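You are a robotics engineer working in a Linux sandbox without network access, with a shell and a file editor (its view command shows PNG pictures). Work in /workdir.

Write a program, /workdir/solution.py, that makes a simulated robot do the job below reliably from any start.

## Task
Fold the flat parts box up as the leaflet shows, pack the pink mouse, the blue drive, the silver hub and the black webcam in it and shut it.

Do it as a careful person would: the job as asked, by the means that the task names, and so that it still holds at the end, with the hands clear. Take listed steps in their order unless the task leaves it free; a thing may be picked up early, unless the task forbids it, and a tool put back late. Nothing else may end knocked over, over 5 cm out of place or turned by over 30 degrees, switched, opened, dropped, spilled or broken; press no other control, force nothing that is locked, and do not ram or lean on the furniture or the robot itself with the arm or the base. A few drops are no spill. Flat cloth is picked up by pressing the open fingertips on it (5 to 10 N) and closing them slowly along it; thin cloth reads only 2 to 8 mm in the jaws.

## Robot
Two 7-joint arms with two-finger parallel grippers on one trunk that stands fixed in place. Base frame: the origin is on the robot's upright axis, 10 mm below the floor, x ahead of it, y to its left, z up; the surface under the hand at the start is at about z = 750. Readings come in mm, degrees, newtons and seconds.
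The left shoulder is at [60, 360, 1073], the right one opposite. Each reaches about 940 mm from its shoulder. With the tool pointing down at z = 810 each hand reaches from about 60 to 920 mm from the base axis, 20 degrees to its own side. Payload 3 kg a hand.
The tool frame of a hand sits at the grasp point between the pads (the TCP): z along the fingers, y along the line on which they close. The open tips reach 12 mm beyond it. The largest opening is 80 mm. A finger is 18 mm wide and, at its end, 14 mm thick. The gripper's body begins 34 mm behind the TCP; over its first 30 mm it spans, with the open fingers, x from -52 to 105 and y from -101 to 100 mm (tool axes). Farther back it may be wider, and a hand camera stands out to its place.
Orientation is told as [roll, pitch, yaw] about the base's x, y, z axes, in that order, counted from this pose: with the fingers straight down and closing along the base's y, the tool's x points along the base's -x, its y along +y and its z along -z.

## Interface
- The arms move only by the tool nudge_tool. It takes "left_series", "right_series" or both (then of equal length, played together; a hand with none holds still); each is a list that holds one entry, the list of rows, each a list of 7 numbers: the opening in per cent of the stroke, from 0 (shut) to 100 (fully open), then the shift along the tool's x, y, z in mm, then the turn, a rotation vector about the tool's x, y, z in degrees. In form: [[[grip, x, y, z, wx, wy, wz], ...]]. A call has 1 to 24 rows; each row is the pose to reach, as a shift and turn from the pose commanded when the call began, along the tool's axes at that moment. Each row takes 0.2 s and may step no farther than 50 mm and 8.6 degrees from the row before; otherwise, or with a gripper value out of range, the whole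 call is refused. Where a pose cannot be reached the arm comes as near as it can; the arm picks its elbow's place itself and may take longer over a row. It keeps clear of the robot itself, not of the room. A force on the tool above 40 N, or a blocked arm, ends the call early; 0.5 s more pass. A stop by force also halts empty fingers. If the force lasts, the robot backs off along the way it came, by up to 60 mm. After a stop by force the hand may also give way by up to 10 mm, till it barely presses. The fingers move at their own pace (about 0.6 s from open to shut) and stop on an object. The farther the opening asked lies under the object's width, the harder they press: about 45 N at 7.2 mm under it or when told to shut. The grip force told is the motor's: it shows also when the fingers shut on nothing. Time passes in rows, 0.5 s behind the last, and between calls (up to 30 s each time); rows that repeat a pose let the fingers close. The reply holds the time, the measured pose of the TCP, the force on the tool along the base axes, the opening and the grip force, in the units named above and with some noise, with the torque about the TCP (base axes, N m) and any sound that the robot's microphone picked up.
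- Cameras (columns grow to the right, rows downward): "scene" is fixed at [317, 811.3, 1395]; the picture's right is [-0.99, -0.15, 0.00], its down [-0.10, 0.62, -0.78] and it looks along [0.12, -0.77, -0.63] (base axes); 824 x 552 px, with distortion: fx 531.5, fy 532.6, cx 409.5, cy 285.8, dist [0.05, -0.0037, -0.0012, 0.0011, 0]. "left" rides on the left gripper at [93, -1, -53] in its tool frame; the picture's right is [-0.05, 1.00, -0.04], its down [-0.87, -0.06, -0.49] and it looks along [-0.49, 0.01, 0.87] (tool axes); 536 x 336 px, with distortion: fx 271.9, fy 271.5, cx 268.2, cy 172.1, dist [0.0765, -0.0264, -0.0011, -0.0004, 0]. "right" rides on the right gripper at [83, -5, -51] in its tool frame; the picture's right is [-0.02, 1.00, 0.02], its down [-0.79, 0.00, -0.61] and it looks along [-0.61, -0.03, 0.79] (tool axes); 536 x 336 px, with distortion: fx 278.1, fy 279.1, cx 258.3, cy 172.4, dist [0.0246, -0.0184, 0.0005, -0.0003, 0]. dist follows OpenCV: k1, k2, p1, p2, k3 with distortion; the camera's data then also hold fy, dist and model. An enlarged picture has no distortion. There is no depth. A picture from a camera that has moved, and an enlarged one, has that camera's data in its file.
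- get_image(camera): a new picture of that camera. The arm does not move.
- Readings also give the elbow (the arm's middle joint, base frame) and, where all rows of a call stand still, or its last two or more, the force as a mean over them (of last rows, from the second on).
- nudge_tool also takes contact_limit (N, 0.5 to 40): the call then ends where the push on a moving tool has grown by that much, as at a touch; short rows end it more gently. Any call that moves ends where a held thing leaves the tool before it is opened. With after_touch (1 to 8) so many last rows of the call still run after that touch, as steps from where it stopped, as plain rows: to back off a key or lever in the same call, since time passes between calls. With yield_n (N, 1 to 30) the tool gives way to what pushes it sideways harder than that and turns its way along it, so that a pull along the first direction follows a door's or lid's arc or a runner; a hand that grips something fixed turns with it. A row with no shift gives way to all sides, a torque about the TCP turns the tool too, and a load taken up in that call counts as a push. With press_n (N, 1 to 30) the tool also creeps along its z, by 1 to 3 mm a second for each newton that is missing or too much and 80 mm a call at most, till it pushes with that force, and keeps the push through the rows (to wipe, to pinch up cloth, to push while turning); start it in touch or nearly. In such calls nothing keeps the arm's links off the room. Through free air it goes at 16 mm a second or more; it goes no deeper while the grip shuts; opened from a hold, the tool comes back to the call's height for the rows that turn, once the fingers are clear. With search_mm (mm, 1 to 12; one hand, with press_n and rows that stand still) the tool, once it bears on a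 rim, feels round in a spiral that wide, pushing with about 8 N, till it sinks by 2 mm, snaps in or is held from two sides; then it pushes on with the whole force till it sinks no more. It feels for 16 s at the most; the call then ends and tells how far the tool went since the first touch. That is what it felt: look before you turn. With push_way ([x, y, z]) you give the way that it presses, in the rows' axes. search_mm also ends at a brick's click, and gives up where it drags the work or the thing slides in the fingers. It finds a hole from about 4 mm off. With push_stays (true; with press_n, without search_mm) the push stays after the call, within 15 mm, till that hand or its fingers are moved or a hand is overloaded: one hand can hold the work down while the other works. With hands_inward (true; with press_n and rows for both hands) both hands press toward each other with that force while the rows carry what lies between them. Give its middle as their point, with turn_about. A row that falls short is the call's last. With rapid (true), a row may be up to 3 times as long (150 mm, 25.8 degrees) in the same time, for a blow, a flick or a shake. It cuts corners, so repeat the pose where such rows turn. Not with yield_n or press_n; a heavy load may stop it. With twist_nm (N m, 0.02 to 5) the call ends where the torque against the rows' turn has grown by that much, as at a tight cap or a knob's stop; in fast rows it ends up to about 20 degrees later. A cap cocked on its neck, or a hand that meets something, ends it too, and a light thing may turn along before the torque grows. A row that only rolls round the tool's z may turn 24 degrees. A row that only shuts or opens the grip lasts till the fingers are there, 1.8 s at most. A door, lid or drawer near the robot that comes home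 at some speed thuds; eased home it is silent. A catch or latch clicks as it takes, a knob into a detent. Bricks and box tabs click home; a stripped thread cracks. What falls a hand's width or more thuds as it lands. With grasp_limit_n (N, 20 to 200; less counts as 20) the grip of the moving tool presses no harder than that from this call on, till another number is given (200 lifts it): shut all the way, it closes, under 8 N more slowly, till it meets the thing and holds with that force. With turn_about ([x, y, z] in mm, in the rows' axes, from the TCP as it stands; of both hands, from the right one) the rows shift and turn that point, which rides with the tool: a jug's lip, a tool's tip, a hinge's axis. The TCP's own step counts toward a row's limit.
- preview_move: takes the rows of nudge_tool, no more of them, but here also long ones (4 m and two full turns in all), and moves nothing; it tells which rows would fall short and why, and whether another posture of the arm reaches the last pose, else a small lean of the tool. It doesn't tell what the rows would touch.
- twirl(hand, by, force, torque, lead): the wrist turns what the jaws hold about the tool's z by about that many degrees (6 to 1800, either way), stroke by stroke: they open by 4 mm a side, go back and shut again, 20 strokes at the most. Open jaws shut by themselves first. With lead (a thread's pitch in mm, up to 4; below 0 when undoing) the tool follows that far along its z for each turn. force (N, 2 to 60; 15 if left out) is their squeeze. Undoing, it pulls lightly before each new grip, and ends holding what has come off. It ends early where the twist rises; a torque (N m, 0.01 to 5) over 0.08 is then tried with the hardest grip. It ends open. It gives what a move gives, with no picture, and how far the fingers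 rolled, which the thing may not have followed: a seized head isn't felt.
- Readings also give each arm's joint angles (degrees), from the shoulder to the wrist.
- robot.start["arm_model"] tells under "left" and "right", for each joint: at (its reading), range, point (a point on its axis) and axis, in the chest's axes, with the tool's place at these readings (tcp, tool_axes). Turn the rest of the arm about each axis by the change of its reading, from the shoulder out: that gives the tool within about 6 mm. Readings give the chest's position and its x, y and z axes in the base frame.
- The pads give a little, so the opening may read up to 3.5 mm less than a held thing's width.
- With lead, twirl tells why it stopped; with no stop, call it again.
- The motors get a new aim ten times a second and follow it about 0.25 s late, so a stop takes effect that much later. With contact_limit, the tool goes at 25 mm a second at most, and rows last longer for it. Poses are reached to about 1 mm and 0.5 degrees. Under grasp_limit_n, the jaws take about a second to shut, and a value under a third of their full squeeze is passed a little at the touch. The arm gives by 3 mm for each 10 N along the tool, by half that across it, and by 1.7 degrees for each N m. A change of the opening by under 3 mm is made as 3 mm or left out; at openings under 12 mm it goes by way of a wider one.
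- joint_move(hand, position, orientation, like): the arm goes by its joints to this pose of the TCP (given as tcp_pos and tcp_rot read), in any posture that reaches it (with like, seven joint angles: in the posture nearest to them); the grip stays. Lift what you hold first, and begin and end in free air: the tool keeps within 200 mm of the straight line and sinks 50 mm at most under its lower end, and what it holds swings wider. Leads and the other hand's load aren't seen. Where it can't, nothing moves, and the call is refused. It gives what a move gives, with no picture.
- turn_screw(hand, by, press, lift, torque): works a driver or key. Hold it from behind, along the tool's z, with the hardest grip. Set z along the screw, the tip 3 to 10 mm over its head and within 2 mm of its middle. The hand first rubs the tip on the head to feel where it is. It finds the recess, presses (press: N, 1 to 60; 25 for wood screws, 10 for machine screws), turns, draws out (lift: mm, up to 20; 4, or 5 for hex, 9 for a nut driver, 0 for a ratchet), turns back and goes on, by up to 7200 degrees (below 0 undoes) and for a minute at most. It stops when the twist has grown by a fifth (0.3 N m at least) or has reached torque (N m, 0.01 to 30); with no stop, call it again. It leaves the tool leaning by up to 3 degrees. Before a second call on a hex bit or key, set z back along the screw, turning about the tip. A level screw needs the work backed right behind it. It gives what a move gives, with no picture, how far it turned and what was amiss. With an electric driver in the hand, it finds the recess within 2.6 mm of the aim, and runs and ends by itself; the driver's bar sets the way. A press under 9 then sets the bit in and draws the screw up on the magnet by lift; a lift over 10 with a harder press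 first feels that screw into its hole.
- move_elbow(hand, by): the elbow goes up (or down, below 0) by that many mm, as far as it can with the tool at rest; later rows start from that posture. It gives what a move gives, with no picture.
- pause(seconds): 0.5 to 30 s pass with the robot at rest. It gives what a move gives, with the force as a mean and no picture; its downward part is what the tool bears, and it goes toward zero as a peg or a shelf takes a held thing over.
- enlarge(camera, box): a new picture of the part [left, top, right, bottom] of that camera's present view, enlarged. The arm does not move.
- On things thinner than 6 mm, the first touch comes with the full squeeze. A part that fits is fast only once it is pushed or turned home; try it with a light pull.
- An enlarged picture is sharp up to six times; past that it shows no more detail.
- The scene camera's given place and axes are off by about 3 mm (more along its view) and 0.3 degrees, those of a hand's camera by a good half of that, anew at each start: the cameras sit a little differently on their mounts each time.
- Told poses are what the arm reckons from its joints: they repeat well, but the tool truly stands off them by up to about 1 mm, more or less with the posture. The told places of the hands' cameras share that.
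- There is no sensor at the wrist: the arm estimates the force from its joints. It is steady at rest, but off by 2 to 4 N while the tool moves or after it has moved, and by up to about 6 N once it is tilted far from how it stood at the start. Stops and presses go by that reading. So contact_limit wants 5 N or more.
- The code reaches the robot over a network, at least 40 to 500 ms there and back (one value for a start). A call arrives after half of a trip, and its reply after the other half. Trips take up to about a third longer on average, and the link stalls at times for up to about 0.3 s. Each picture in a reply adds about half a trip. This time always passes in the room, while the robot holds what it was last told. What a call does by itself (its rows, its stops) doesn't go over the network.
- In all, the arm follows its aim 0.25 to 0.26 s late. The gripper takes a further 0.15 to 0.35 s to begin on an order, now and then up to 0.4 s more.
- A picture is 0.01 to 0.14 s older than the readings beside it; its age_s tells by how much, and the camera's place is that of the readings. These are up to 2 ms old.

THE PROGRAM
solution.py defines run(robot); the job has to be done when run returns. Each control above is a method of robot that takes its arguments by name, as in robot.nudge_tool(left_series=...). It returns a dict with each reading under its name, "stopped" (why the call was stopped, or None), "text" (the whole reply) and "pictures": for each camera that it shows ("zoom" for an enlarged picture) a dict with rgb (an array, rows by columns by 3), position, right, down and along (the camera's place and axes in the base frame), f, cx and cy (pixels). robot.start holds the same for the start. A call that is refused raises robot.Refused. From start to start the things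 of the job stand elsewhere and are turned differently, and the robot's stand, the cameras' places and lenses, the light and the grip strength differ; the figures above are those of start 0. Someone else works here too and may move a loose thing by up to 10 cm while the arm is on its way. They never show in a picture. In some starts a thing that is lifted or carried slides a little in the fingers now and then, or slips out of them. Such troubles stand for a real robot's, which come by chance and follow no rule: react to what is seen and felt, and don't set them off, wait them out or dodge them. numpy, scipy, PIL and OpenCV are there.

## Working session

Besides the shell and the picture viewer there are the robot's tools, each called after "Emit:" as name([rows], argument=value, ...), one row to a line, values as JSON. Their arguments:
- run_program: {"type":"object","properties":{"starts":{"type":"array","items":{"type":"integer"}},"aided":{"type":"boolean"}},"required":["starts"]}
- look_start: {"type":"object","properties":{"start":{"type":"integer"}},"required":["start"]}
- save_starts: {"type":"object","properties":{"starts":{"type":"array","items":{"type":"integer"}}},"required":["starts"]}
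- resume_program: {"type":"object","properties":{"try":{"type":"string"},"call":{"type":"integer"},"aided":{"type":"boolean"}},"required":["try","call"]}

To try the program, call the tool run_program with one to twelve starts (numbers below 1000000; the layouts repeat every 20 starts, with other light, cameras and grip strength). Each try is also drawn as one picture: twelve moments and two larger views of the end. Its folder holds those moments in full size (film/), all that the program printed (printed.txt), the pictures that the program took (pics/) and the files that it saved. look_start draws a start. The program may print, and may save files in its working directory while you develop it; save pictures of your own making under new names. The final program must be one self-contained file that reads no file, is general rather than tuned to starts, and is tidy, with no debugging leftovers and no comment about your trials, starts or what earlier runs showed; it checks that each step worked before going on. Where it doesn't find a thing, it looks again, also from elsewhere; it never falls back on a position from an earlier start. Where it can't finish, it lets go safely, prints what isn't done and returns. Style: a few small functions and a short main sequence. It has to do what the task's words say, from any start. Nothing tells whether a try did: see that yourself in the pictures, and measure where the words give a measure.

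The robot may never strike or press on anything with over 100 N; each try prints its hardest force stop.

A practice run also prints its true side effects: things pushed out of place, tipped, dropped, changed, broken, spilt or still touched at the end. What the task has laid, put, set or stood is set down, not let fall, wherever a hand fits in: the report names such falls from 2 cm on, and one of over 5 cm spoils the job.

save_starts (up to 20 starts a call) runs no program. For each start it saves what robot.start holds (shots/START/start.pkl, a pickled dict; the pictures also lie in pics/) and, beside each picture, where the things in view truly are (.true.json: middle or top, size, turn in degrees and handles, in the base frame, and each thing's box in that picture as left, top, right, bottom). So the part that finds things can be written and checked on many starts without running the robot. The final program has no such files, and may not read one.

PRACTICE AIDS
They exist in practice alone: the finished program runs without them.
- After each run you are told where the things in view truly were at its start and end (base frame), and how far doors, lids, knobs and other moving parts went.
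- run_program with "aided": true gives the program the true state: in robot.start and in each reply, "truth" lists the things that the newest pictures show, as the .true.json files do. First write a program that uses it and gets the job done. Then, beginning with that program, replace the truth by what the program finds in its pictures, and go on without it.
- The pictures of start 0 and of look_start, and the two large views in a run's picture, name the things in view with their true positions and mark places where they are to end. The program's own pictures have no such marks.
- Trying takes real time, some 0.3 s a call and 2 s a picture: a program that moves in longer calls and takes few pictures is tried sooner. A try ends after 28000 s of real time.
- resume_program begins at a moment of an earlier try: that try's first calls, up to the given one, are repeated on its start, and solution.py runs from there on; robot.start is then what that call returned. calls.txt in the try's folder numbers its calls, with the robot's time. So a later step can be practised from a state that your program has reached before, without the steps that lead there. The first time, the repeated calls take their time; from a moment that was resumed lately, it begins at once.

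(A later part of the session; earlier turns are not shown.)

```bash
cd /workdir && ls -la . src dev && cat src/10_geometry.py src/20_blank.py
```

```text
.:
total 68
drwxr-xr-x  8 agent agent  4096 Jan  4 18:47 .
drwxr-xr-x 22 root  root   4096 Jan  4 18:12 ..
drwxr-xr-x  2 agent agent  4096 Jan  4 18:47 dev
drwxr-xr-x  2 agent agent  4096 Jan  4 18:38 pics
drwxr-xr-x 14 agent agent  4096 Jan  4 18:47 runs
drwxr-xr-x 22 agent agent  4096 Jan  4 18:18 shots
-rw-r--r--  1 agent agent 29772 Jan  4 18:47 solution.py
drwxr-xr-x  2 agent agent  4096 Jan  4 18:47 src
drwxr-xr-x  3 agent agent  4096 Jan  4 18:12 start0

dev:
total 64
drwxr-xr-x 2 agent agent 4096 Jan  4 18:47 .
drwxr-xr-x 8 agent agent 4096 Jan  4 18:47 ..
-rw-r--r-- 1 agent agent 1064 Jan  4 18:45 arm.py
-rw-r--r-- 1 agent agent  617 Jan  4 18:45 chk.py
-rw-r--r-- 1 agent agent 1321 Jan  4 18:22 geo.py
-rw-r--r-- 1 agent agent 5003 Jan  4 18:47 hooks.py
-rw-r--r-- 1 agent agent  405 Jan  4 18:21 leaf.py
-rw-r--r-- 1 agent agent 7776 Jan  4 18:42 lib.py
-rw-r--r-- 1 agent agent 1114 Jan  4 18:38 maps.py
-rwxr-xr-x 1 agent agent   81 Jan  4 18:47 mk.sh
-rwxr-xr-x 1 agent agent 1105 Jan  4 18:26 mont.py
-rw-r--r-- 1 agent agent 1236 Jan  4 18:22 ortho.py
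-rw-r--r-- 1 agent agent  768 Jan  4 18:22 poses.npy
-rw-r--r-- 1 agent agent  640 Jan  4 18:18 sum.py

src:
total 36
drwxr-xr-x 2 agent agent 4096 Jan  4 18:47 .
drwxr-xr-x 8 agent agent 4096 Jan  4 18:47 ..
-rw-r--r-- 1 agent agent 2657 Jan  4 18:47 10_geometry.py
-rw-r--r-- 1 agent agent 2777 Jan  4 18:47 20_blank.py
-rw-r--r-- 1 agent agent 7723 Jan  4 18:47 30_arm.py
-rw-r--r-- 1 agent agent 7440 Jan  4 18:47 40_plan.py
-rw-r--r-- 1 agent agent 3749 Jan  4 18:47 60_fold.py
"""Fold the flat parts box, pack the four things in it and shut it.

Lengths are in mm and angles in degrees. The box frame has its origin on the table under the
middle of the box's floor, y toward the lid and z up.
"""
from collections import namedtuple
from itertools import product

import cv2
import numpy as np
from scipy import ndimage
from scipy.optimize import least_squares
from scipy.spatial.distance import cdist
from scipy.spatial.transform import Rotation


class Trouble(Exception):
    """A step did not work out."""


# ---------------------------------------------------------------- geometry

def vec(*values):
    return np.array(values, float)


X, Y, UP = np.eye(3)
TOOL_DOWN = np.diag([-1.0, 1.0, -1.0])
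Pose = namedtuple("Pose", "p R gap")


def turn(axis, angle):
    return Rotation.from_rotvec(np.multiply.outer(angle, axis), degrees=True).as_matrix()


def heading(angle):
    return vec(np.cos(np.radians(angle)), np.sin(np.radians(angle)), 0)


def azimuth(v):
    return np.degrees(np.arctan2(v[..., 1], v[..., 0]))


def norm(v):
    return np.linalg.norm(v, axis=-1)


def along(corners, spacing):
    """Points along the line through the corners."""
    corners = np.asarray(corners, float)
    return np.vstack([np.linspace(a, b, int(norm(b - a) / spacing) + 2)
                      for a, b in zip(corners, corners[1:])])


def box_distance(points, low, high):
    """Signed distance of points from an axis-aligned box."""
    out = np.maximum(np.subtract(low, points), np.subtract(points, high))
    return norm(np.maximum(out, 0)) + np.minimum(out.max(-1), 0)


class Frame:
    """A place on the table with a turn about the vertical."""

    def __init__(self, origin, yaw):
        self.origin, self.yaw, self.R = np.array(origin, float), yaw, turn(UP, yaw)

    def to_base(self, points):
        return np.asarray(points, float) @ self.R.T + self.origin

    def to_local(self, points):
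        return (np.asarray(points, float) - self.origin) @ self.R

    def tool(self, camera, lean=0, toward=0):
        """Tool axes: fingers down, camera toward one azimuth, wrist leaning toward another."""
        return self.R @ turn(heading(toward + 90), lean) @ turn(UP, camera - 180) @ TOOL_DOWN

    def pose(self, point, R, gap, side=None):
        """Pose with the middle of the fingertips at the point, or, with a side (an azimuth),
        the gripping edge of the fingertip on that side."""
        y = 0 if side is None else gap / 2 * np.sign(R[:, 1] @ self.R @ heading(side))
        return Pose(self.to_base(point) - R @ vec(0, y, TIP), R, gap)


def shifted(pose, by):
    return pose._replace(p=pose.p + by)


# ---------------------------------------------------------------- the blank

CARD = 3.0
Panel = namedtuple("Panel", "parent outward hinge outline")


def mirrored(half):
    return half + [(-x, y) for x, y in reversed(half)]


def cut_blank():
    """The panels as they lie flat: parent, azimuth away from it, place of the crease, outline."""
    panels = {
        "floor": Panel(None, 0, 0, mirrored([(101.5, -81.5), (101.5, 81.5)])),
        "front wall": Panel("floor", -90, 81.5, mirrored([(102.5, -126.5), (102.5, -81.5)])),
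        "wall top": Panel("front wall", -90, 126.5, mirrored([(98.5, -133.3), (98.5, -126.5)])),
        "inner wall": Panel("wall top", -90, 133.3, mirrored([(95.5, -175.3), (98.5, -133.3)])),
        "back wall": Panel("floor", 90, 81.5, mirrored([(101, 81.5), (101, 126.5)])),
        "lid": Panel("back wall", 90, 126.5, mirrored([(97.2, 126.5), (97.2, 279.3)])),
        "flap": Panel("lid", 90, 279.3, mirrored([(91.5, 279.3), (80, 315.5)])),
    }
    for side, sign, outward in (("right", 1, 0), ("left", -1, 180)):
        for name, parent, way, hinge, outline in (
            ("side", "floor", outward, 101.5,
             [(101.5, -78.3), (146.5, -78.3), (146.5, 78.3), (101.5, 78.3)]),
            ("back ear", f"{side} side", 90, 78.3,
             [(104, 78.3), (144.5, 78.3), (144.5, 110), (134.5, 130), (104, 130)]),
            ("front ear", f"{side} side", -90, 78.3,
             [(104, -136.5), (134, -136.5), (144, -116), (144, -78.3), (104, -78.3)]),
            ("wing", "lid", outward, 97.2,
             [(97.2, 131.5), (106, 134), (118, 146), (133.2, 172), (133.2, 258), (97.2, 272)]),
        ):
            panels[f"{side} {name}"] = Panel(parent, way, hinge,
                                             [(sign * x, y) for x, y in outline][::sign])
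    return panels


PANELS = cut_blank()


def folded(name, angles, points=None):
    """Where points of a panel (its outline if none are given) are at these crease angles."""
    points = np.array(PANELS[name].outline if points is None else points, float)
    if points.shape[1] == 2:
        points = np.column_stack([points, np.full(len(points), CARD / 2)])
    while (panel := PANELS[name]).parent:
        pivot = heading(panel.outward) * panel.hinge + UP * CARD / 2
        points = (points - pivot) @ turn(heading(panel.outward - 90), angles.get(name, 0)).T + pivot
        name = panel.parent
    return points


def standing_edges(*states):
    """Points on all card edges that are off the table in any of these states."""
    outlines = [folded(name, angles) for angles in states for name in PANELS]
    points = np.vstack([along([*corners, corners[0]], 10) for corners in outlines])
    return np.unique(points[points[:, 2] > 2 * CARD].round(), axis=0)
```

```bash
cd /workdir && cat src/30_arm.py src/40_plan.py
```

```text
# ---------------------------------------------------------------- the arms

TIP = 12.0
OPEN = 80.0
HAND_BOXES = [((-22, -101, -60), (22, 101, -34)), ((-32, -101, -140), (32, 101, -60)),
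              ((-52, -40, -80), (-20, 40, -40)), ((20, -12, -95), (80, 12, -55))]


class Arm:
    """One arm: a model of its links, and the calls that move it."""

    def __init__(self, robot, name):
        self.robot, self.name, self.reply = robot, name, robot.start
        self.model = {key: np.array(value) for key, value in robot.start["arm_model"][name].items()}
        self.chest = vec(*robot.start["chest position"])
        self.shoulder = self.chest + self.model["point"][0]
        self.sign = self.model["axis"][0][2]
        self.aim = self.measured()
        self.camera = (robot.start["pictures"][name]["position"] - self.aim.p) @ self.aim.R

    def read(self, key):
        return np.array(self.reply[f"{self.name}_{key}"], float)

    def measured(self):
        R = Rotation.from_euler("xyz", self.read("tcp_rot"), degrees=True).as_matrix() @ TOOL_DOWN
        return Pose(self.read("tcp_pos"), R, float(self.read("finger_gap")))

    def joints(self):
        return self.read("joint angles")

    def links(self, q):
        """Joint points, joint axes, tool place and tool axes for rows of joint angles."""
        R, shift, points, axes = np.tile(np.eye(3), (len(q), 1, 1)), self.chest, [], []
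        model = self.model
        for axis, point, angle in zip(model["axis"], model["point"], (q - model["at"]).T):
            points.append(R @ point + shift)
            axes.append(R @ axis)
            R = R @ turn(axis, angle)
            shift = points[-1] - R @ point
        return np.array(points), np.array(axes), R @ model["tcp"] + shift, R @ model["tool_axes"].T

    def solve(self, poses, swivel=5.0):
        """Joint angles for the poses, and the degrees to spare before a joint's limit."""
        p, R = np.array([pose.p for pose in poses]), np.array([pose.R for pose in poses])
        q = np.tile(vec(0, 15, 0, 120, 0, 50, 0), (len(p), 1))
        bearing = azimuth(p - 200 * R[:, :, 2] - self.shoulder)
        q[:, 0], q[:, 2] = self.sign * bearing - 0.8 * swivel, swivel
        q[:, 6] = self.sign * (bearing - azimuth(R[:, :, 0]) + 180)
        free = [0, 1, 3, 4, 5, 6]
        for _ in range(12):
            points, axes, at, now = self.links(q)
            error = np.hstack([(p - at) / 300, np.cross(now, R, axis=1).sum(2) / 2])
            J = np.dstack([np.cross(axes, at - points) / 300, axes])[free].transpose(1, 0, 2)
            step = np.linalg.solve(J @ J.transpose(0, 2, 1) + 1e-4 * np.eye(6), J @ error[..., None])
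            q[:, free] += np.degrees(step[..., 0] / np.maximum(1, 2 * np.abs(step).max(1)))
        q[:, 6] = (q[:, 6] + 225) % 360 - 225
        low, high = self.model["range"].T
        low = np.maximum(low, (-180, -180, -180, 35, -100, 5, -360))  # short of singular postures
        spare = np.minimum(q - low, high - q).min(1)
        return q, np.where(norm(error) < 0.003, spare, -90)

    def balls(self, q):
        """The arm as balls (centres, radii): first its foot, last its hand."""
        (_, shoulder, _, elbow, wrist, _, flange), axes, p, R = self.links(np.atleast_2d(q))
        x, y, z = R.transpose(2, 0, 1)
        upper, fore = self.sign * axes[2], self.sign * axes[4]
        balls = [(shoulder - UP * d, r) for d, r in ((290, 90), (200, 68), (120, 64))]
        balls += [(shoulder + axes[1] * d, 62) for d in (-60, 60)]
        balls += [(shoulder + upper * d, 60) for d in (130, 235)]
        balls += [(elbow + axes[3] * d, 58) for d in (-55, 55)]
        balls += [(wrist - fore * d + axes[5] * s, r) for d, s, r in (
            (295, 0, 58), (220, 0, 58), (175, 45, 45), (130, 72, 35), (90, 82, 35), (50, 88, 36),
            (0, 82, 50), (0, 35, 50), (0, -5, 50))]
        balls += [(flange + z * d, 48) for d in (-38, 0, 36, 72)]
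        balls += [(p - z * d + y * s, r) for d, r in ((120, 30), (88, 34), (58, 27))
                  for s in (-77, -38, 0, 38, 77)]
        balls += [(p - z * 62 - x * 28 + y * s, 27) for s in (-25, 25)]
        balls += [(p + R @ (self.camera - (3, 0, 8)), 26)]
        return np.stack([ball[0] for ball in balls], 1), vec(*[ball[1] for ball in balls])

    def hand_clearance(self, poses, points, fingers=True):
        """For each pose, the least distance between the hand and the points."""
        if not len(points):
            return np.full(len(poses), np.inf)
        boxes = HAND_BOXES + [(self.camera - (22, 18, 26), self.camera + (15, 18, 10))]
        gaps = []
        for pose in poses:
            local = (points - pose.p) @ pose.R
            parts = [box_distance(local, *box) for box in boxes]
            if fingers:
                local[:, 1] = np.abs(local[:, 1]) - pose.gap / 2
                parts += [box_distance(local, (-9, 0, -7), (9, 13, TIP)),
                          box_distance(local, (-10, 4, -16), (10, 20, -7)),
                          box_distance(local, (-11, 8, -34), (11, 26, -16))]
            gaps.append(np.min(parts))
        return np.array(gaps)

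    def jump(self, pose, q):
        """Go to the pose by the joints."""
        angles = Rotation.from_matrix(pose.R @ TOOL_DOWN).as_euler("xyz", degrees=True)
        try:
            self.reply = self.robot.joint_move(hand=self.name, position=pose.p.tolist(),
                                               orientation=angles.tolist(), like=q.tolist())
        except self.robot.Refused as refusal:
            raise Trouble(f"the {self.name} arm finds no way: {refusal}") from None
        self.aim = pose._replace(gap=self.aim.gap)
        self.check()

    def move(self, *poses, step=30, settle=0, **options):
        """Go through the poses in straight lines, at most step mm a row."""
        path = [self.aim]
        for pose in poses:
            last = path[-1]
            swing = Rotation.from_matrix(last.R.T @ pose.R).as_rotvec(degrees=True)
            count = int(max(norm(pose.p - last.p) / step, norm(swing) / 6)) + 1
            path += [Pose(last.p + (pose.p - last.p) * t, last.R @ turn(swing, t), pose.gap)
                     for t in np.arange(1, count + 1) / count]
        path = path[1:] + path[-1:] * settle
        for first in range(0, len(path), 24):
            part, (p, R, _) = path[first:first + 24], self.aim
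            rows = [[np.clip(100 * pose.gap / OPEN, 0, 100), *(pose.p - p) @ R,
                     *Rotation.from_matrix(R.T @ pose.R).as_rotvec(degrees=True)] for pose in part]
            self.reply = self.robot.nudge_tool(**{f"{self.name}_series": [np.array(rows).tolist()]},
                                               **options)
            self.aim = part[-1]
            self.check()

    def check(self):
        problem = self.reply["stopped"] or "out of reach" in self.reply["text"] and "out of reach"
        if problem:
            self.sync()
            raise Trouble(f"the {self.name} arm: {problem}")

    def sync(self):
        """Take the measured pose as the commanded one; right only in free air."""
        self.aim = self.measured()._replace(gap=self.aim.gap)

    def grip(self, gap, **options):
        self.move(self.aim._replace(gap=gap), settle=1, **options)

    def press(self, way, force, *poses, **options):
        """Push that way (base axes) with that force while going through the poses."""
        self.move(*poses, press_n=force, push_way=(way @ self.aim.R).tolist(), **options)

    def back_off(self, *shifts, step=20):
        """Leave a contact by these shifts, one after the other."""
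        self.move(*[shifted(self.aim, by) for by in np.cumsum(shifts, 0)], step=step)
        self.sync()


# ---------------------------------------------------------------- keeping clear

LEAFLET_HALF, LEAFLET_HEIGHT, LEAFLET_SLOPE = 210.0, 265.0, 54.0
ARM_MARGIN, LEAFLET_MARGIN, AMPLE = 22.0, 8.0, 20.0
HOVER = 85.0


class Cell:
    """The two arms and what is known about the table."""

    def __init__(self, robot):
        self.robot = robot
        self.arms = self.left, self.right = Arm(robot, "left"), Arm(robot, "right")
        self.box = None      # Frame
        self.angles = {}     # crease angles by panel
        self.leaflet = None  # Frame at the middle of its lower edge, x pointing into it
        self.things = {}     # loose things by name

    def other(self, arm):
        return self.right if arm is self.left else self.left

    def obstacles(self, *states, but=None):
        """Points on the loose things and on the card, as it is and in the given states."""
        card = standing_edges(self.angles, *[{**self.angles, **state} for state in states])
        things = [thing.points() for name, thing in self.things.items() if name != but]
        return np.vstack([self.box.to_base(card), *things])


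def leaflet_distance(cell, points):
    x, y, z = np.moveaxis(cell.leaflet.to_local(points), -1, 0)
    cos, sin, _ = heading(LEAFLET_SLOPE)
    face = np.maximum.reduce([z * cos - x * sin, z - LEAFLET_HEIGHT, -x])
    beside = np.abs(y) - LEAFLET_HALF
    return np.where(beside > 0, np.hypot(np.maximum(face, 0), beside), face)


def room(cell, arm, q, others=None):
    """For rows of joint angles, the mm to spare from the leaflet, the table, the arm's own
    foot and the other arm in the given postures."""
    centres, radii = arm.balls(q)
    spare = [leaflet_distance(cell, centres) - radii - LEAFLET_MARGIN,
             2 * (centres[:, 3:, 2] - radii[3:] - cell.box.origin[2])]
    spare += [norm(centres[:, 15:] - centres[:, [k]]) - radii[15:] - radii[k] - 10 for k in range(5)]
    if others is not None:
        theirs, their_radii = cell.other(arm).balls(others)
        for posture in theirs:
            apart = (cdist(centres.reshape(-1, 3), posture) - their_radii).min(1)
            spare.append(apart.reshape(len(centres), -1) - radii - ARM_MARGIN)
    return np.min([part.min(1) for part in spare], 0)


def ease(cell, arm, poses, others=None, swivel=5.0):
    """Joint angles for the poses, and how well each is reached: below 0 it is not."""
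    q, spare = arm.solve(poses, swivel)
    return q, np.minimum(room(cell, arm, q, others), 3 * (spare - 2))


def travel(cell, arm, pose, q=None):
    """Take the hand through free air to the pose, by a detour if the direct way is tight."""
    start, end = arm.joints(), arm.solve([pose])[0][0] if q is None else q
    floor = min(arm.aim.p[2], pose.p[2]) - 12

    def clearance(a, b):
        t = np.linspace(0, 1, 13)[:, None, None]
        path = (a * (1 - t) + b * t).reshape(-1, 7)
        spare = np.minimum(room(cell, arm, path, cell.other(arm).joints()),
                           2 * (arm.links(path)[2][:, 2] - floor))
        return spare.reshape(13, -1)

    direct = clearance(start, end)
    enough = min(direct[0, 0], direct[-1, 0], AMPLE) - 3
    if direct.min() < enough:
        middle = Rotation.from_matrix(arm.links(np.linspace(start, end, 5))[3]).as_matrix()
        detours = [Pose(p + vec(dx, -arm.sign * dy, dz), R, pose.gap)
                   for p, R in product((arm.aim.p, pose.p), middle)
                   for dx, dy, dz in product((-80, 0, 80), (0, 70, 160), (20, 110))]
        via, spare = arm.solve(detours)
        spare = np.minimum.reduce([clearance(start, via).min(0), clearance(via, end).min(0), 3 * spare])
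        best = np.argmax(np.minimum(spare, enough) - (norm(via - start) + norm(via - end)) / 200)
        if max(spare[best], direct.min()) < min(enough, -8):
            raise Trouble(f"the {arm.name} arm has no clear way")
        if spare[best] > direct.min():
            arm.jump(detours[best], via[best])
    arm.jump(pose, end)
    if pose.gap != arm.aim.gap:
        arm.grip(pose.gap)


def rise(cell, arm, height=HOVER):
    """Lift the fingertips straight up to that height over the table."""
    missing = cell.box.origin[2] + height + TIP - arm.measured().p[2]
    if missing > 3:
        arm.back_off(UP * (missing + 8))


def stand_by(cell, arm):
    """Take the arm to its own side, out of the other one's way."""
    rise(cell, arm)
    bearing = -arm.sign * 12
    place = Frame((*arm.shoulder[:2], cell.box.origin[2]), bearing)
    travel(cell, arm, place.pose((420, 0, 240), place.tool(180), arm.aim.gap))


def hovering(cell, pose):
    return shifted(pose, UP * max(0, cell.box.origin[2] + HOVER + TIP - pose.p[2]))


def plan_hold(cell, ways, spots, sweep):
    """Choose one of the ways (arm, poses, cost) to do a fold, and a pose in which the other hand
    presses the card down at one of the spots meanwhile: (way's index, pose, joints, mm to spare)."""
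    box, obstacles, best, holds = cell.box, cell.obstacles(*sweep), (-np.inf,), {}
    for index, (arm, poses, cost) in enumerate(ways):
        poses = [hovering(cell, poses[0]), *poses, hovering(cell, poses[-1])]
        path, spare = ease(cell, arm, poses)
        spare = min(spare.min(), AMPLE, 90 - np.ptp(path[:, 6]))
        if spare - cost <= max(best[0], -AMPLE - cost):
            continue
        holder = cell.other(arm)
        if holder not in holds:
            holds[holder] = hold_poses(cell, holder, spots, obstacles)
        options, q, their_spare, their_cost = holds[holder]
        if not options:
            continue
        both = np.minimum.reduce([their_spare, room(cell, holder, q, path), np.full(len(q), spare)])
        lever = norm(np.array([option.p for option in options]) - poses[1].p) / 40
        score = both - cost - their_cost - lever
        k = np.argmax(score)
        if score[k] > best[0]:
            best = (score[k], index, options[k], q[k], both[k])
    if len(best) == 1 or best[-1] < -8:
        raise Trouble("the hands find no room for a fold")
    return best[1:]


def hold_poses(cell, arm, spots, obstacles):
    """The poses in which the open hand can press on the spots, with joints, room and cost."""
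    box = cell.box
    grid = list(product(spots, range(0, 360, 15), (-40, -25, -12, 0, 12, 22)))
    poses = [box.pose((*spot, CARD + abs(lean) / 9), box.tool(camera, lean, camera), OPEN)
             for spot, camera, lean in grid]
    free = 5 * (arm.hand_clearance(poses, obstacles) - 1.5)
    keep = np.repeat(np.flatnonzero(free > 0), 2)
    swivel = np.resize((5.0, -35.0), len(keep))
    q, spare = ease(cell, arm, [poses[k] for k in keep], swivel=swivel)
    cost = np.abs([grid[k][2] for k in keep]) / 12 + np.abs(swivel) / 20
    good = spare > -8
    return ([poses[k] for k in keep[good]], q[good], np.minimum(spare, free[keep])[good], cost[good])


def hold_down(cell, ways, spots, sweep):
    """Press the card down with one hand and bring the other over the start of the best of the
    ways; returns that way's index."""
    index, pose, q, _ = plan_hold(cell, ways, spots, sweep)
    arm, poses, _ = ways[index]
    holder = cell.other(arm)
    stand_by(cell, arm)
    above = hovering(cell, pose)
    travel(cell, holder, above, holder.solve([above], q[2])[0][0])
    holder.move(shifted(pose, UP * 5), step=20)
    holder.press(-UP, 25, settle=9, push_stays=True)
    travel(cell, arm, hovering(cell, poses[0]))
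    return index
```

```bash
cd /workdir && cat src/60_fold.py dev/hooks.py dev/mk.sh; tail -30 solution.py
```

```text
# ---------------------------------------------------------------- folding

FLOOR_SPOTS = list(product((-40, -10, 10, 40), (-55, -30, 0, 30, 62)))
LID_SPOTS = list(product((-35, 0, 35), (145, 175, 205, 235, 260)))


class Crease:
    """Poses for the finger that folds a flat panel up; the other finger stays over the card."""

    def __init__(self, box, name, width, station, flip):
        self.box, self.panel, self.width = box, PANELS[name], width
        self.out = heading(self.panel.outward)
        self.origin = self.out * self.panel.hinge + np.abs(self.out[[1, 0, 2]]) * station
        self.R = box.tool(self.panel.outward + flip, 2.7, self.panel.outward)

    def at(self, out, height):
        return self.box.pose(self.origin + self.out * out + UP * height, self.R, OPEN,
                             self.panel.outward)

    def arc(self, angle, radius):
        """The fingertip on the panel's outer face when that stands at this angle."""
        cos, sin, _ = heading(angle)
        return self.at(radius * cos + CARD / 2 * sin, radius * sin + CARD / 2 * (1 - cos))


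def lift_edge(arm, crease, rise_to):
    """Set the finger on the table beside the panel's edge, push on the edge and take it up."""
    inward = -crease.box.R @ crease.out
    arm.move(crease.at(crease.width + 6, 8), step=20)
    arm.move(crease.at(crease.width + 6, -2.5), step=3, settle=1)
    sunk = arm.measured().p[2] - arm.aim.p[2]
    arm.move(shifted(arm.aim, UP * (sunk - 0.3) + inward * 2))
    arm.press(inward, 8, settle=7)
    log('edge %.1f' % sunk, arm)
    start = crease.arc(0, crease.width).p
    arm.press(inward, 7, *[shifted(arm.aim, crease.arc(angle, crease.width).p - start)
                           for angle in np.linspace(0, rise_to, 15)[1:]])
    log('lifted', arm)
    arm.back_off(-inward * 0.5 * crease.width)


def fold_panel(cell, name, width, stations, spots, angle):
    """Lift a flat panel off the table and bend it over to that angle; it springs part way back."""
    radius = width - 12
    options = [(arm, Crease(cell.box, name, width, station, flip))
               for arm, station, flip in product(cell.arms, stations, (90, -90))]
    ways = [(arm, [crease.at(width + 8, 0), crease.arc(90, radius), crease.arc(angle, radius)], 0)
            for arm, crease in options]
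    sweep = [{name: a} for a in np.linspace(60, angle, 6)]
    arm, crease = options[hold_down(cell, ways, spots, sweep)]
    lift_edge(arm, crease, 55)
    log(' off', arm)
    arm.move(crease.at(width + 8, 5), step=15)
    arm.move(*[crease.arc(a, radius) for a in np.linspace(12, angle, 16)], step=8, settle=1)
    log('bent', arm)
    arm.move(*[crease.arc(a, radius + 3) for a in np.linspace(angle - 10, 50, 6)],
             crease.at(30, HOVER), step=20)
    log(' off', arm)
    stand_by(cell, arm)
    rise(cell, cell.other(arm))


def fold_ear(cell, name):
    """Sweep the shut fingers round the end of a standing side to bend its ear well inward."""
    sign = vec(1 if "right" in name else -1, 1 if "back" in name else -1, 1)
    track = sign * [(140, 113, 22), (90, 115, 22), (72, 95, 22), (76, 60, 22)]
    leave = sign * [(66, 90, 22), (66, 112, 40), (66, 112, HOVER)]
    options = [(arm, cell.box.tool(camera)) for arm, camera in product(cell.arms, range(0, 360, 90))]
    ways = [(arm, [cell.box.pose(point, R, 0) for point in track], 0) for arm, R in options]
    index = hold_down(cell, ways, FLOOR_SPOTS, [{name: a} for a in (60, 90, 120, 150)])
    arm, R = options[index]
    arm.move(ways[index][1][0], step=20)
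    arm.move(*ways[index][1], step=8)
    log('ear', arm)
    arm.move(*[cell.box.pose(point, R, 0) for point in leave], step=20)
    log(' off', arm)
    stand_by(cell, arm)
    rise(cell, cell.other(arm))



# ======== DEV HOOKS
import time
np.set_printoptions(precision=1, suppress=True, linewidth=200)
POSES = [[423.97, 130.31, 751.02, -8.95], [618.24, 71.6, 736.02, 11.14], [616.38, 100.02, 738.02, 20.69], [506.12, 78.28, 739.98, 25.6], [687.78, 200.65, 740.02, -8.08], [512.08, 244.99, 739.02, -12.55], [587.06, 217.77, 747.02, -11.31], [434.83, 171.62, 732.98, 5.88], [522.71, 68.17, 739.98, -1.97], [434.19, 261.43, 732.98, 20.97], [521.03, 247.81, 749.02, 30.6], [572.91, 190.04, 733.02, 10.08], [390.74, 218.93, 739.98, 2.77], [525.82, 209.43, 735.98, -0.24], [458.38, 160.1, 744.98, -7.91], [582.83, 199.81, 747.98, 55.73], [560.26, 221.81, 745.98, 35.67], [518.16, 16.38, 740.02, -22.67], [488.86, 289.36, 748.98, 3.17], [488.97, 233.15, 746.02, -5.04]]
MODEL = {'left': {'at': [11.08, 16.79, 4.71, 109.25, -1.67, 54.0, 16.64], 'range': [[-164.0, 164.0], [-99.0, 99.0], [-164.0, 164.0], [6.0, 174.0], [-164.0, 164.0], [-33.0, 179.0], [-209.0, 119.0]], 'point': [[60.0, 360.0, 0.0], [60.0, 360.0, 0.0], [149.6, 342.4, 302.5], [225.5, 320.7, 278.8], [570.5, 220.5, 119.9], [570.5, 220.5, 119.9], [654.8, 195.3, 12.9]], 'axis': [[0.0, 0.0, -1.0], [0.1922, 0.9813, 0.0], [-0.2836, 0.0555, -0.9573], [0.2688, 0.9629, -0.0237], [-0.7755, 0.231, 0.5875], [0.2854, 0.9584, -0.0001], [-0.0002, 0.0002, 1.0]], 'slides': [False, False, False, False, False, False, False], 'tcp': [654.9, 195.3, -87.1], 'tool_axes': [[-1.0, -0.001, -0.0002], [-0.001, 1.0, -0.0002], [0.0002, -0.0002, -1.0]]}, 'right': {'at': [4.9, -21.08, 5.04, 151.6, 2.4, 49.42, 8.04], 'range': [[-164.0, 164.0], [-99.0, 99.0], [-164.0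, 164.0], [6.0, 174.0], [-164.0, 164.0], [-33.0, 179.0], [-209.0, 119.0]], 'point': [[60.0, -360.0, 0.0], [60.0, -360.0, 0.0], [-53.2, -369.7, 294.9], [22.5, -355.9, 324.4], [363.9, -304.2, 137.3], [363.9, -304.2, 137.3], [451.1, -291.8, 30.3]], 'axis': [[0.0, 0.0, 1.0], [-0.0854, 0.9963, 0.0], [-0.3583, -0.0307, 0.9331], [-0.1668, 0.9855, -0.0316], [0.7521, 0.1064, -0.6504], [-0.1399, 0.9902, 0.0002], [0.0, 0.0002, -1.0]], 'slides': [False, False, False, False, False, False, False], 'tcp': [451.1, -291.8, -69.7], 'tool_axes': [[-1.0, -0.0001, 0.0], [-0.0001, 1.0, 0.0002], [0.0, 0.0002, -1.0]]}}
DEV = {'T': {}, 'fresh': set(), 'n': 0}
class Spy:
    def __init__(s, robot):
        s.r = robot; s.Refused = robot.Refused; s.start = dict(robot.start); s.note(robot.start)
        if 'arm_model' not in s.start or 'left' not in s.start['pictures']:
            s.start = s.pause(seconds=0.5); s.start['arm_model'] = MODEL
            s.start['pictures'] = {c: s.get_image(camera=c)['pictures'][c] for c in ('left', 'right', 'scene')}
    def note(s, r):
        if r.get('truth'): DEV['fresh'] = set()
        for t in r.get('truth') or []:
            n = t['name'].replace('flat parts box ', '').replace('lid wing', 'wing').replace('lid flap', 'flap'); DEV['T'][n] = t; DEV['fresh'].add(n)
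        for l in r['text'].split('\n'):
            if l.startswith(('sound', 'stopped in')) or 'out of reach' in l: print('   #%d' % DEV['n'], l[:170])
        return r
    def __getattr__(s, k):
        def call(**kw):
            DEV['n'] += 1
            return s.note(getattr(s.r, k)(**kw))
        return call
def state(all=False):
    T = DEV['T']; b = T.get('flat parts box')
    if not b: return ''
    return f"box {b['centre'][0]:.0f},{b['centre'][1]:.0f},{b['yaw']:.0f}" + (f" TILT{b['tilt']} " if b['tilt'] else ' ') + ' '.join(''.join(w[0] for w in n.split()) + f"={t['now']:.0f}" for n, t in sorted(T.items()) if 'now' in t and (all or abs(t['now'] - DEV.setdefault('shown', {}).get(n, 0)) > 1.5) and not DEV.setdefault('shown', {}).update({n: t['now']}))
def log(tag, arm):
    B = DEV['cell'].box; m = arm.measured()
    print('#%d' % DEV['n'], tag, arm.name[0], B.to_local(m.p + m.R[:, 2] * TIP).round(), 'F', (arm.read('contact_force') @ B.R).round(), 'g%.0f' % m.gap, state())
def true_box():
    b = DEV['T']['flat parts box']
    for x, y, z, a in POSES:
        if abs(x - b['centre'][0]) < .8 and abs(y - b['centre'][1]) < .8 and abs(a - b['yaw']) < .7: return Frame((x, y, z - 1.5), a)
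    return Frame((*b['centre'][:2], b['foot_top_z'][0]), b['yaw'])
def true_look(cell):
    cell.box = true_box(); cell.angles.update({n: t['now'] for n, t in DEV['T'].items() if 'now' in t})
    l = DEV['T'].get('box leaflet')
    if l: cell.leaflet = Frame(vec(*l['centre'][:2], l['foot_top_z'][0]) - 96.5 * heading(l['yaw'] + 90), l['yaw'] + 90)
_plan_hold = plan_hold
def plan_hold(cell, ways, spots, sweep):
    t = time.time(); r = _plan_hold(cell, ways, spots, sweep); w = ways[r[0]]; B = cell.box
    print('plan', w[0].name[0], B.to_local(w[1][0].p).round(), 'cam%.0f' % azimuth(w[1][0].R[:, 0] @ B.R), '| hold', B.to_local(r[1].p).round(), 'cam%.0f' % azimuth(r[1].R[:, 0] @ B.R), 'lean%.0f' % np.degrees(np.arcsin(-r[1].R[2, 0])), 'sw%.0f' % r[2][2], 'spare %.0f' % r[3], '%.1fs' % (time.time() - t))
    return r
def begin(robot):
    cell = DEV['cell'] = Cell(Spy(robot)); return cell
#!/bin/bash
cat /workdir/src/*.py /workdir/dev/hooks.py - > /workdir/solution.py
    T = DEV['T']; b = T.get('flat parts box')
    if not b: return ''
    return f"box {b['centre'][0]:.0f},{b['centre'][1]:.0f},{b['yaw']:.0f}" + (f" TILT{b['tilt']} " if b['tilt'] else ' ') + ' '.join(''.join(w[0] for w in n.split()) + f"={t['now']:.0f}" for n, t in sorted(T.items()) if 'now' in t and (all or abs(t['now'] - DEV.setdefault('shown', {}).get(n, 0)) > 1.5) and not DEV.setdefault('shown', {}).update({n: t['now']}))
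def log(tag, arm):
    B = DEV['cell'].box; m = arm.measured()
    print('#%d' % DEV['n'], tag, arm.name[0], B.to_local(m.p + m.R[:, 2] * TIP).round(), 'F', (arm.read('contact_force') @ B.R).round(), 'g%.0f' % m.gap, state())
def true_box():
    b = DEV['T']['flat parts box']
    for x, y, z, a in POSES:
        if abs(x - b['centre'][0]) < .8 and abs(y - b['centre'][1]) < .8 and abs(a - b['yaw']) < .7: return Frame((x, y, z - 1.5), a)
    return Frame((*b['centre'][:2], b['foot_top_z'][0]), b['yaw'])
def true_look(cell):
    cell.box = true_box(); cell.angles.update({n: t['now'] for n, t in DEV['T'].items() if 'now' in t})
    l = DEV['T'].get('box leaflet')
    if l: cell.leaflet = Frame(vec(*l['centre'][:2], l['foot_top_z'][0]) - 96.5 * heading(l['yaw'] + 90), l['yaw'] + 90)
_plan_hold = plan_hold
def plan_hold(cell, ways, spots, sweep):
    t = time.time(); r = _plan_hold(cell, ways, spots, sweep); w = ways[r[0]]; B = cell.box
    print('plan', w[0].name[0], B.to_local(w[1][0].p).round(), 'cam%.0f' % azimuth(w[1][0].R[:, 0] @ B.R), '| hold', B.to_local(r[1].p).round(), 'cam%.0f' % azimuth(r[1].R[:, 0] @ B.R), 'lean%.0f' % np.degrees(np.arcsin(-r[1].R[2, 0])), 'sw%.0f' % r[2][2], 'spare %.0f' % r[3], '%.1fs' % (time.time() - t))
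    return r
def begin(robot):
    cell = DEV['cell'] = Cell(Spy(robot)); return cell
def run(robot):
    cell = begin(robot); true_look(cell)
    for n in ('left side', 'right side'):
        fold_panel(cell, n, 45, (-50, 0, 50), FLOOR_SPOTS, 138); true_look(cell)
    for n in ('left back ear', 'right back ear', 'left front ear', 'right front ear'):
        fold_ear(cell, n); true_look(cell)
    for a in cell.arms: stand_by(cell, a)
    cell.robot.get_image(camera='scene'); print(DEV['n'], state(True))
```

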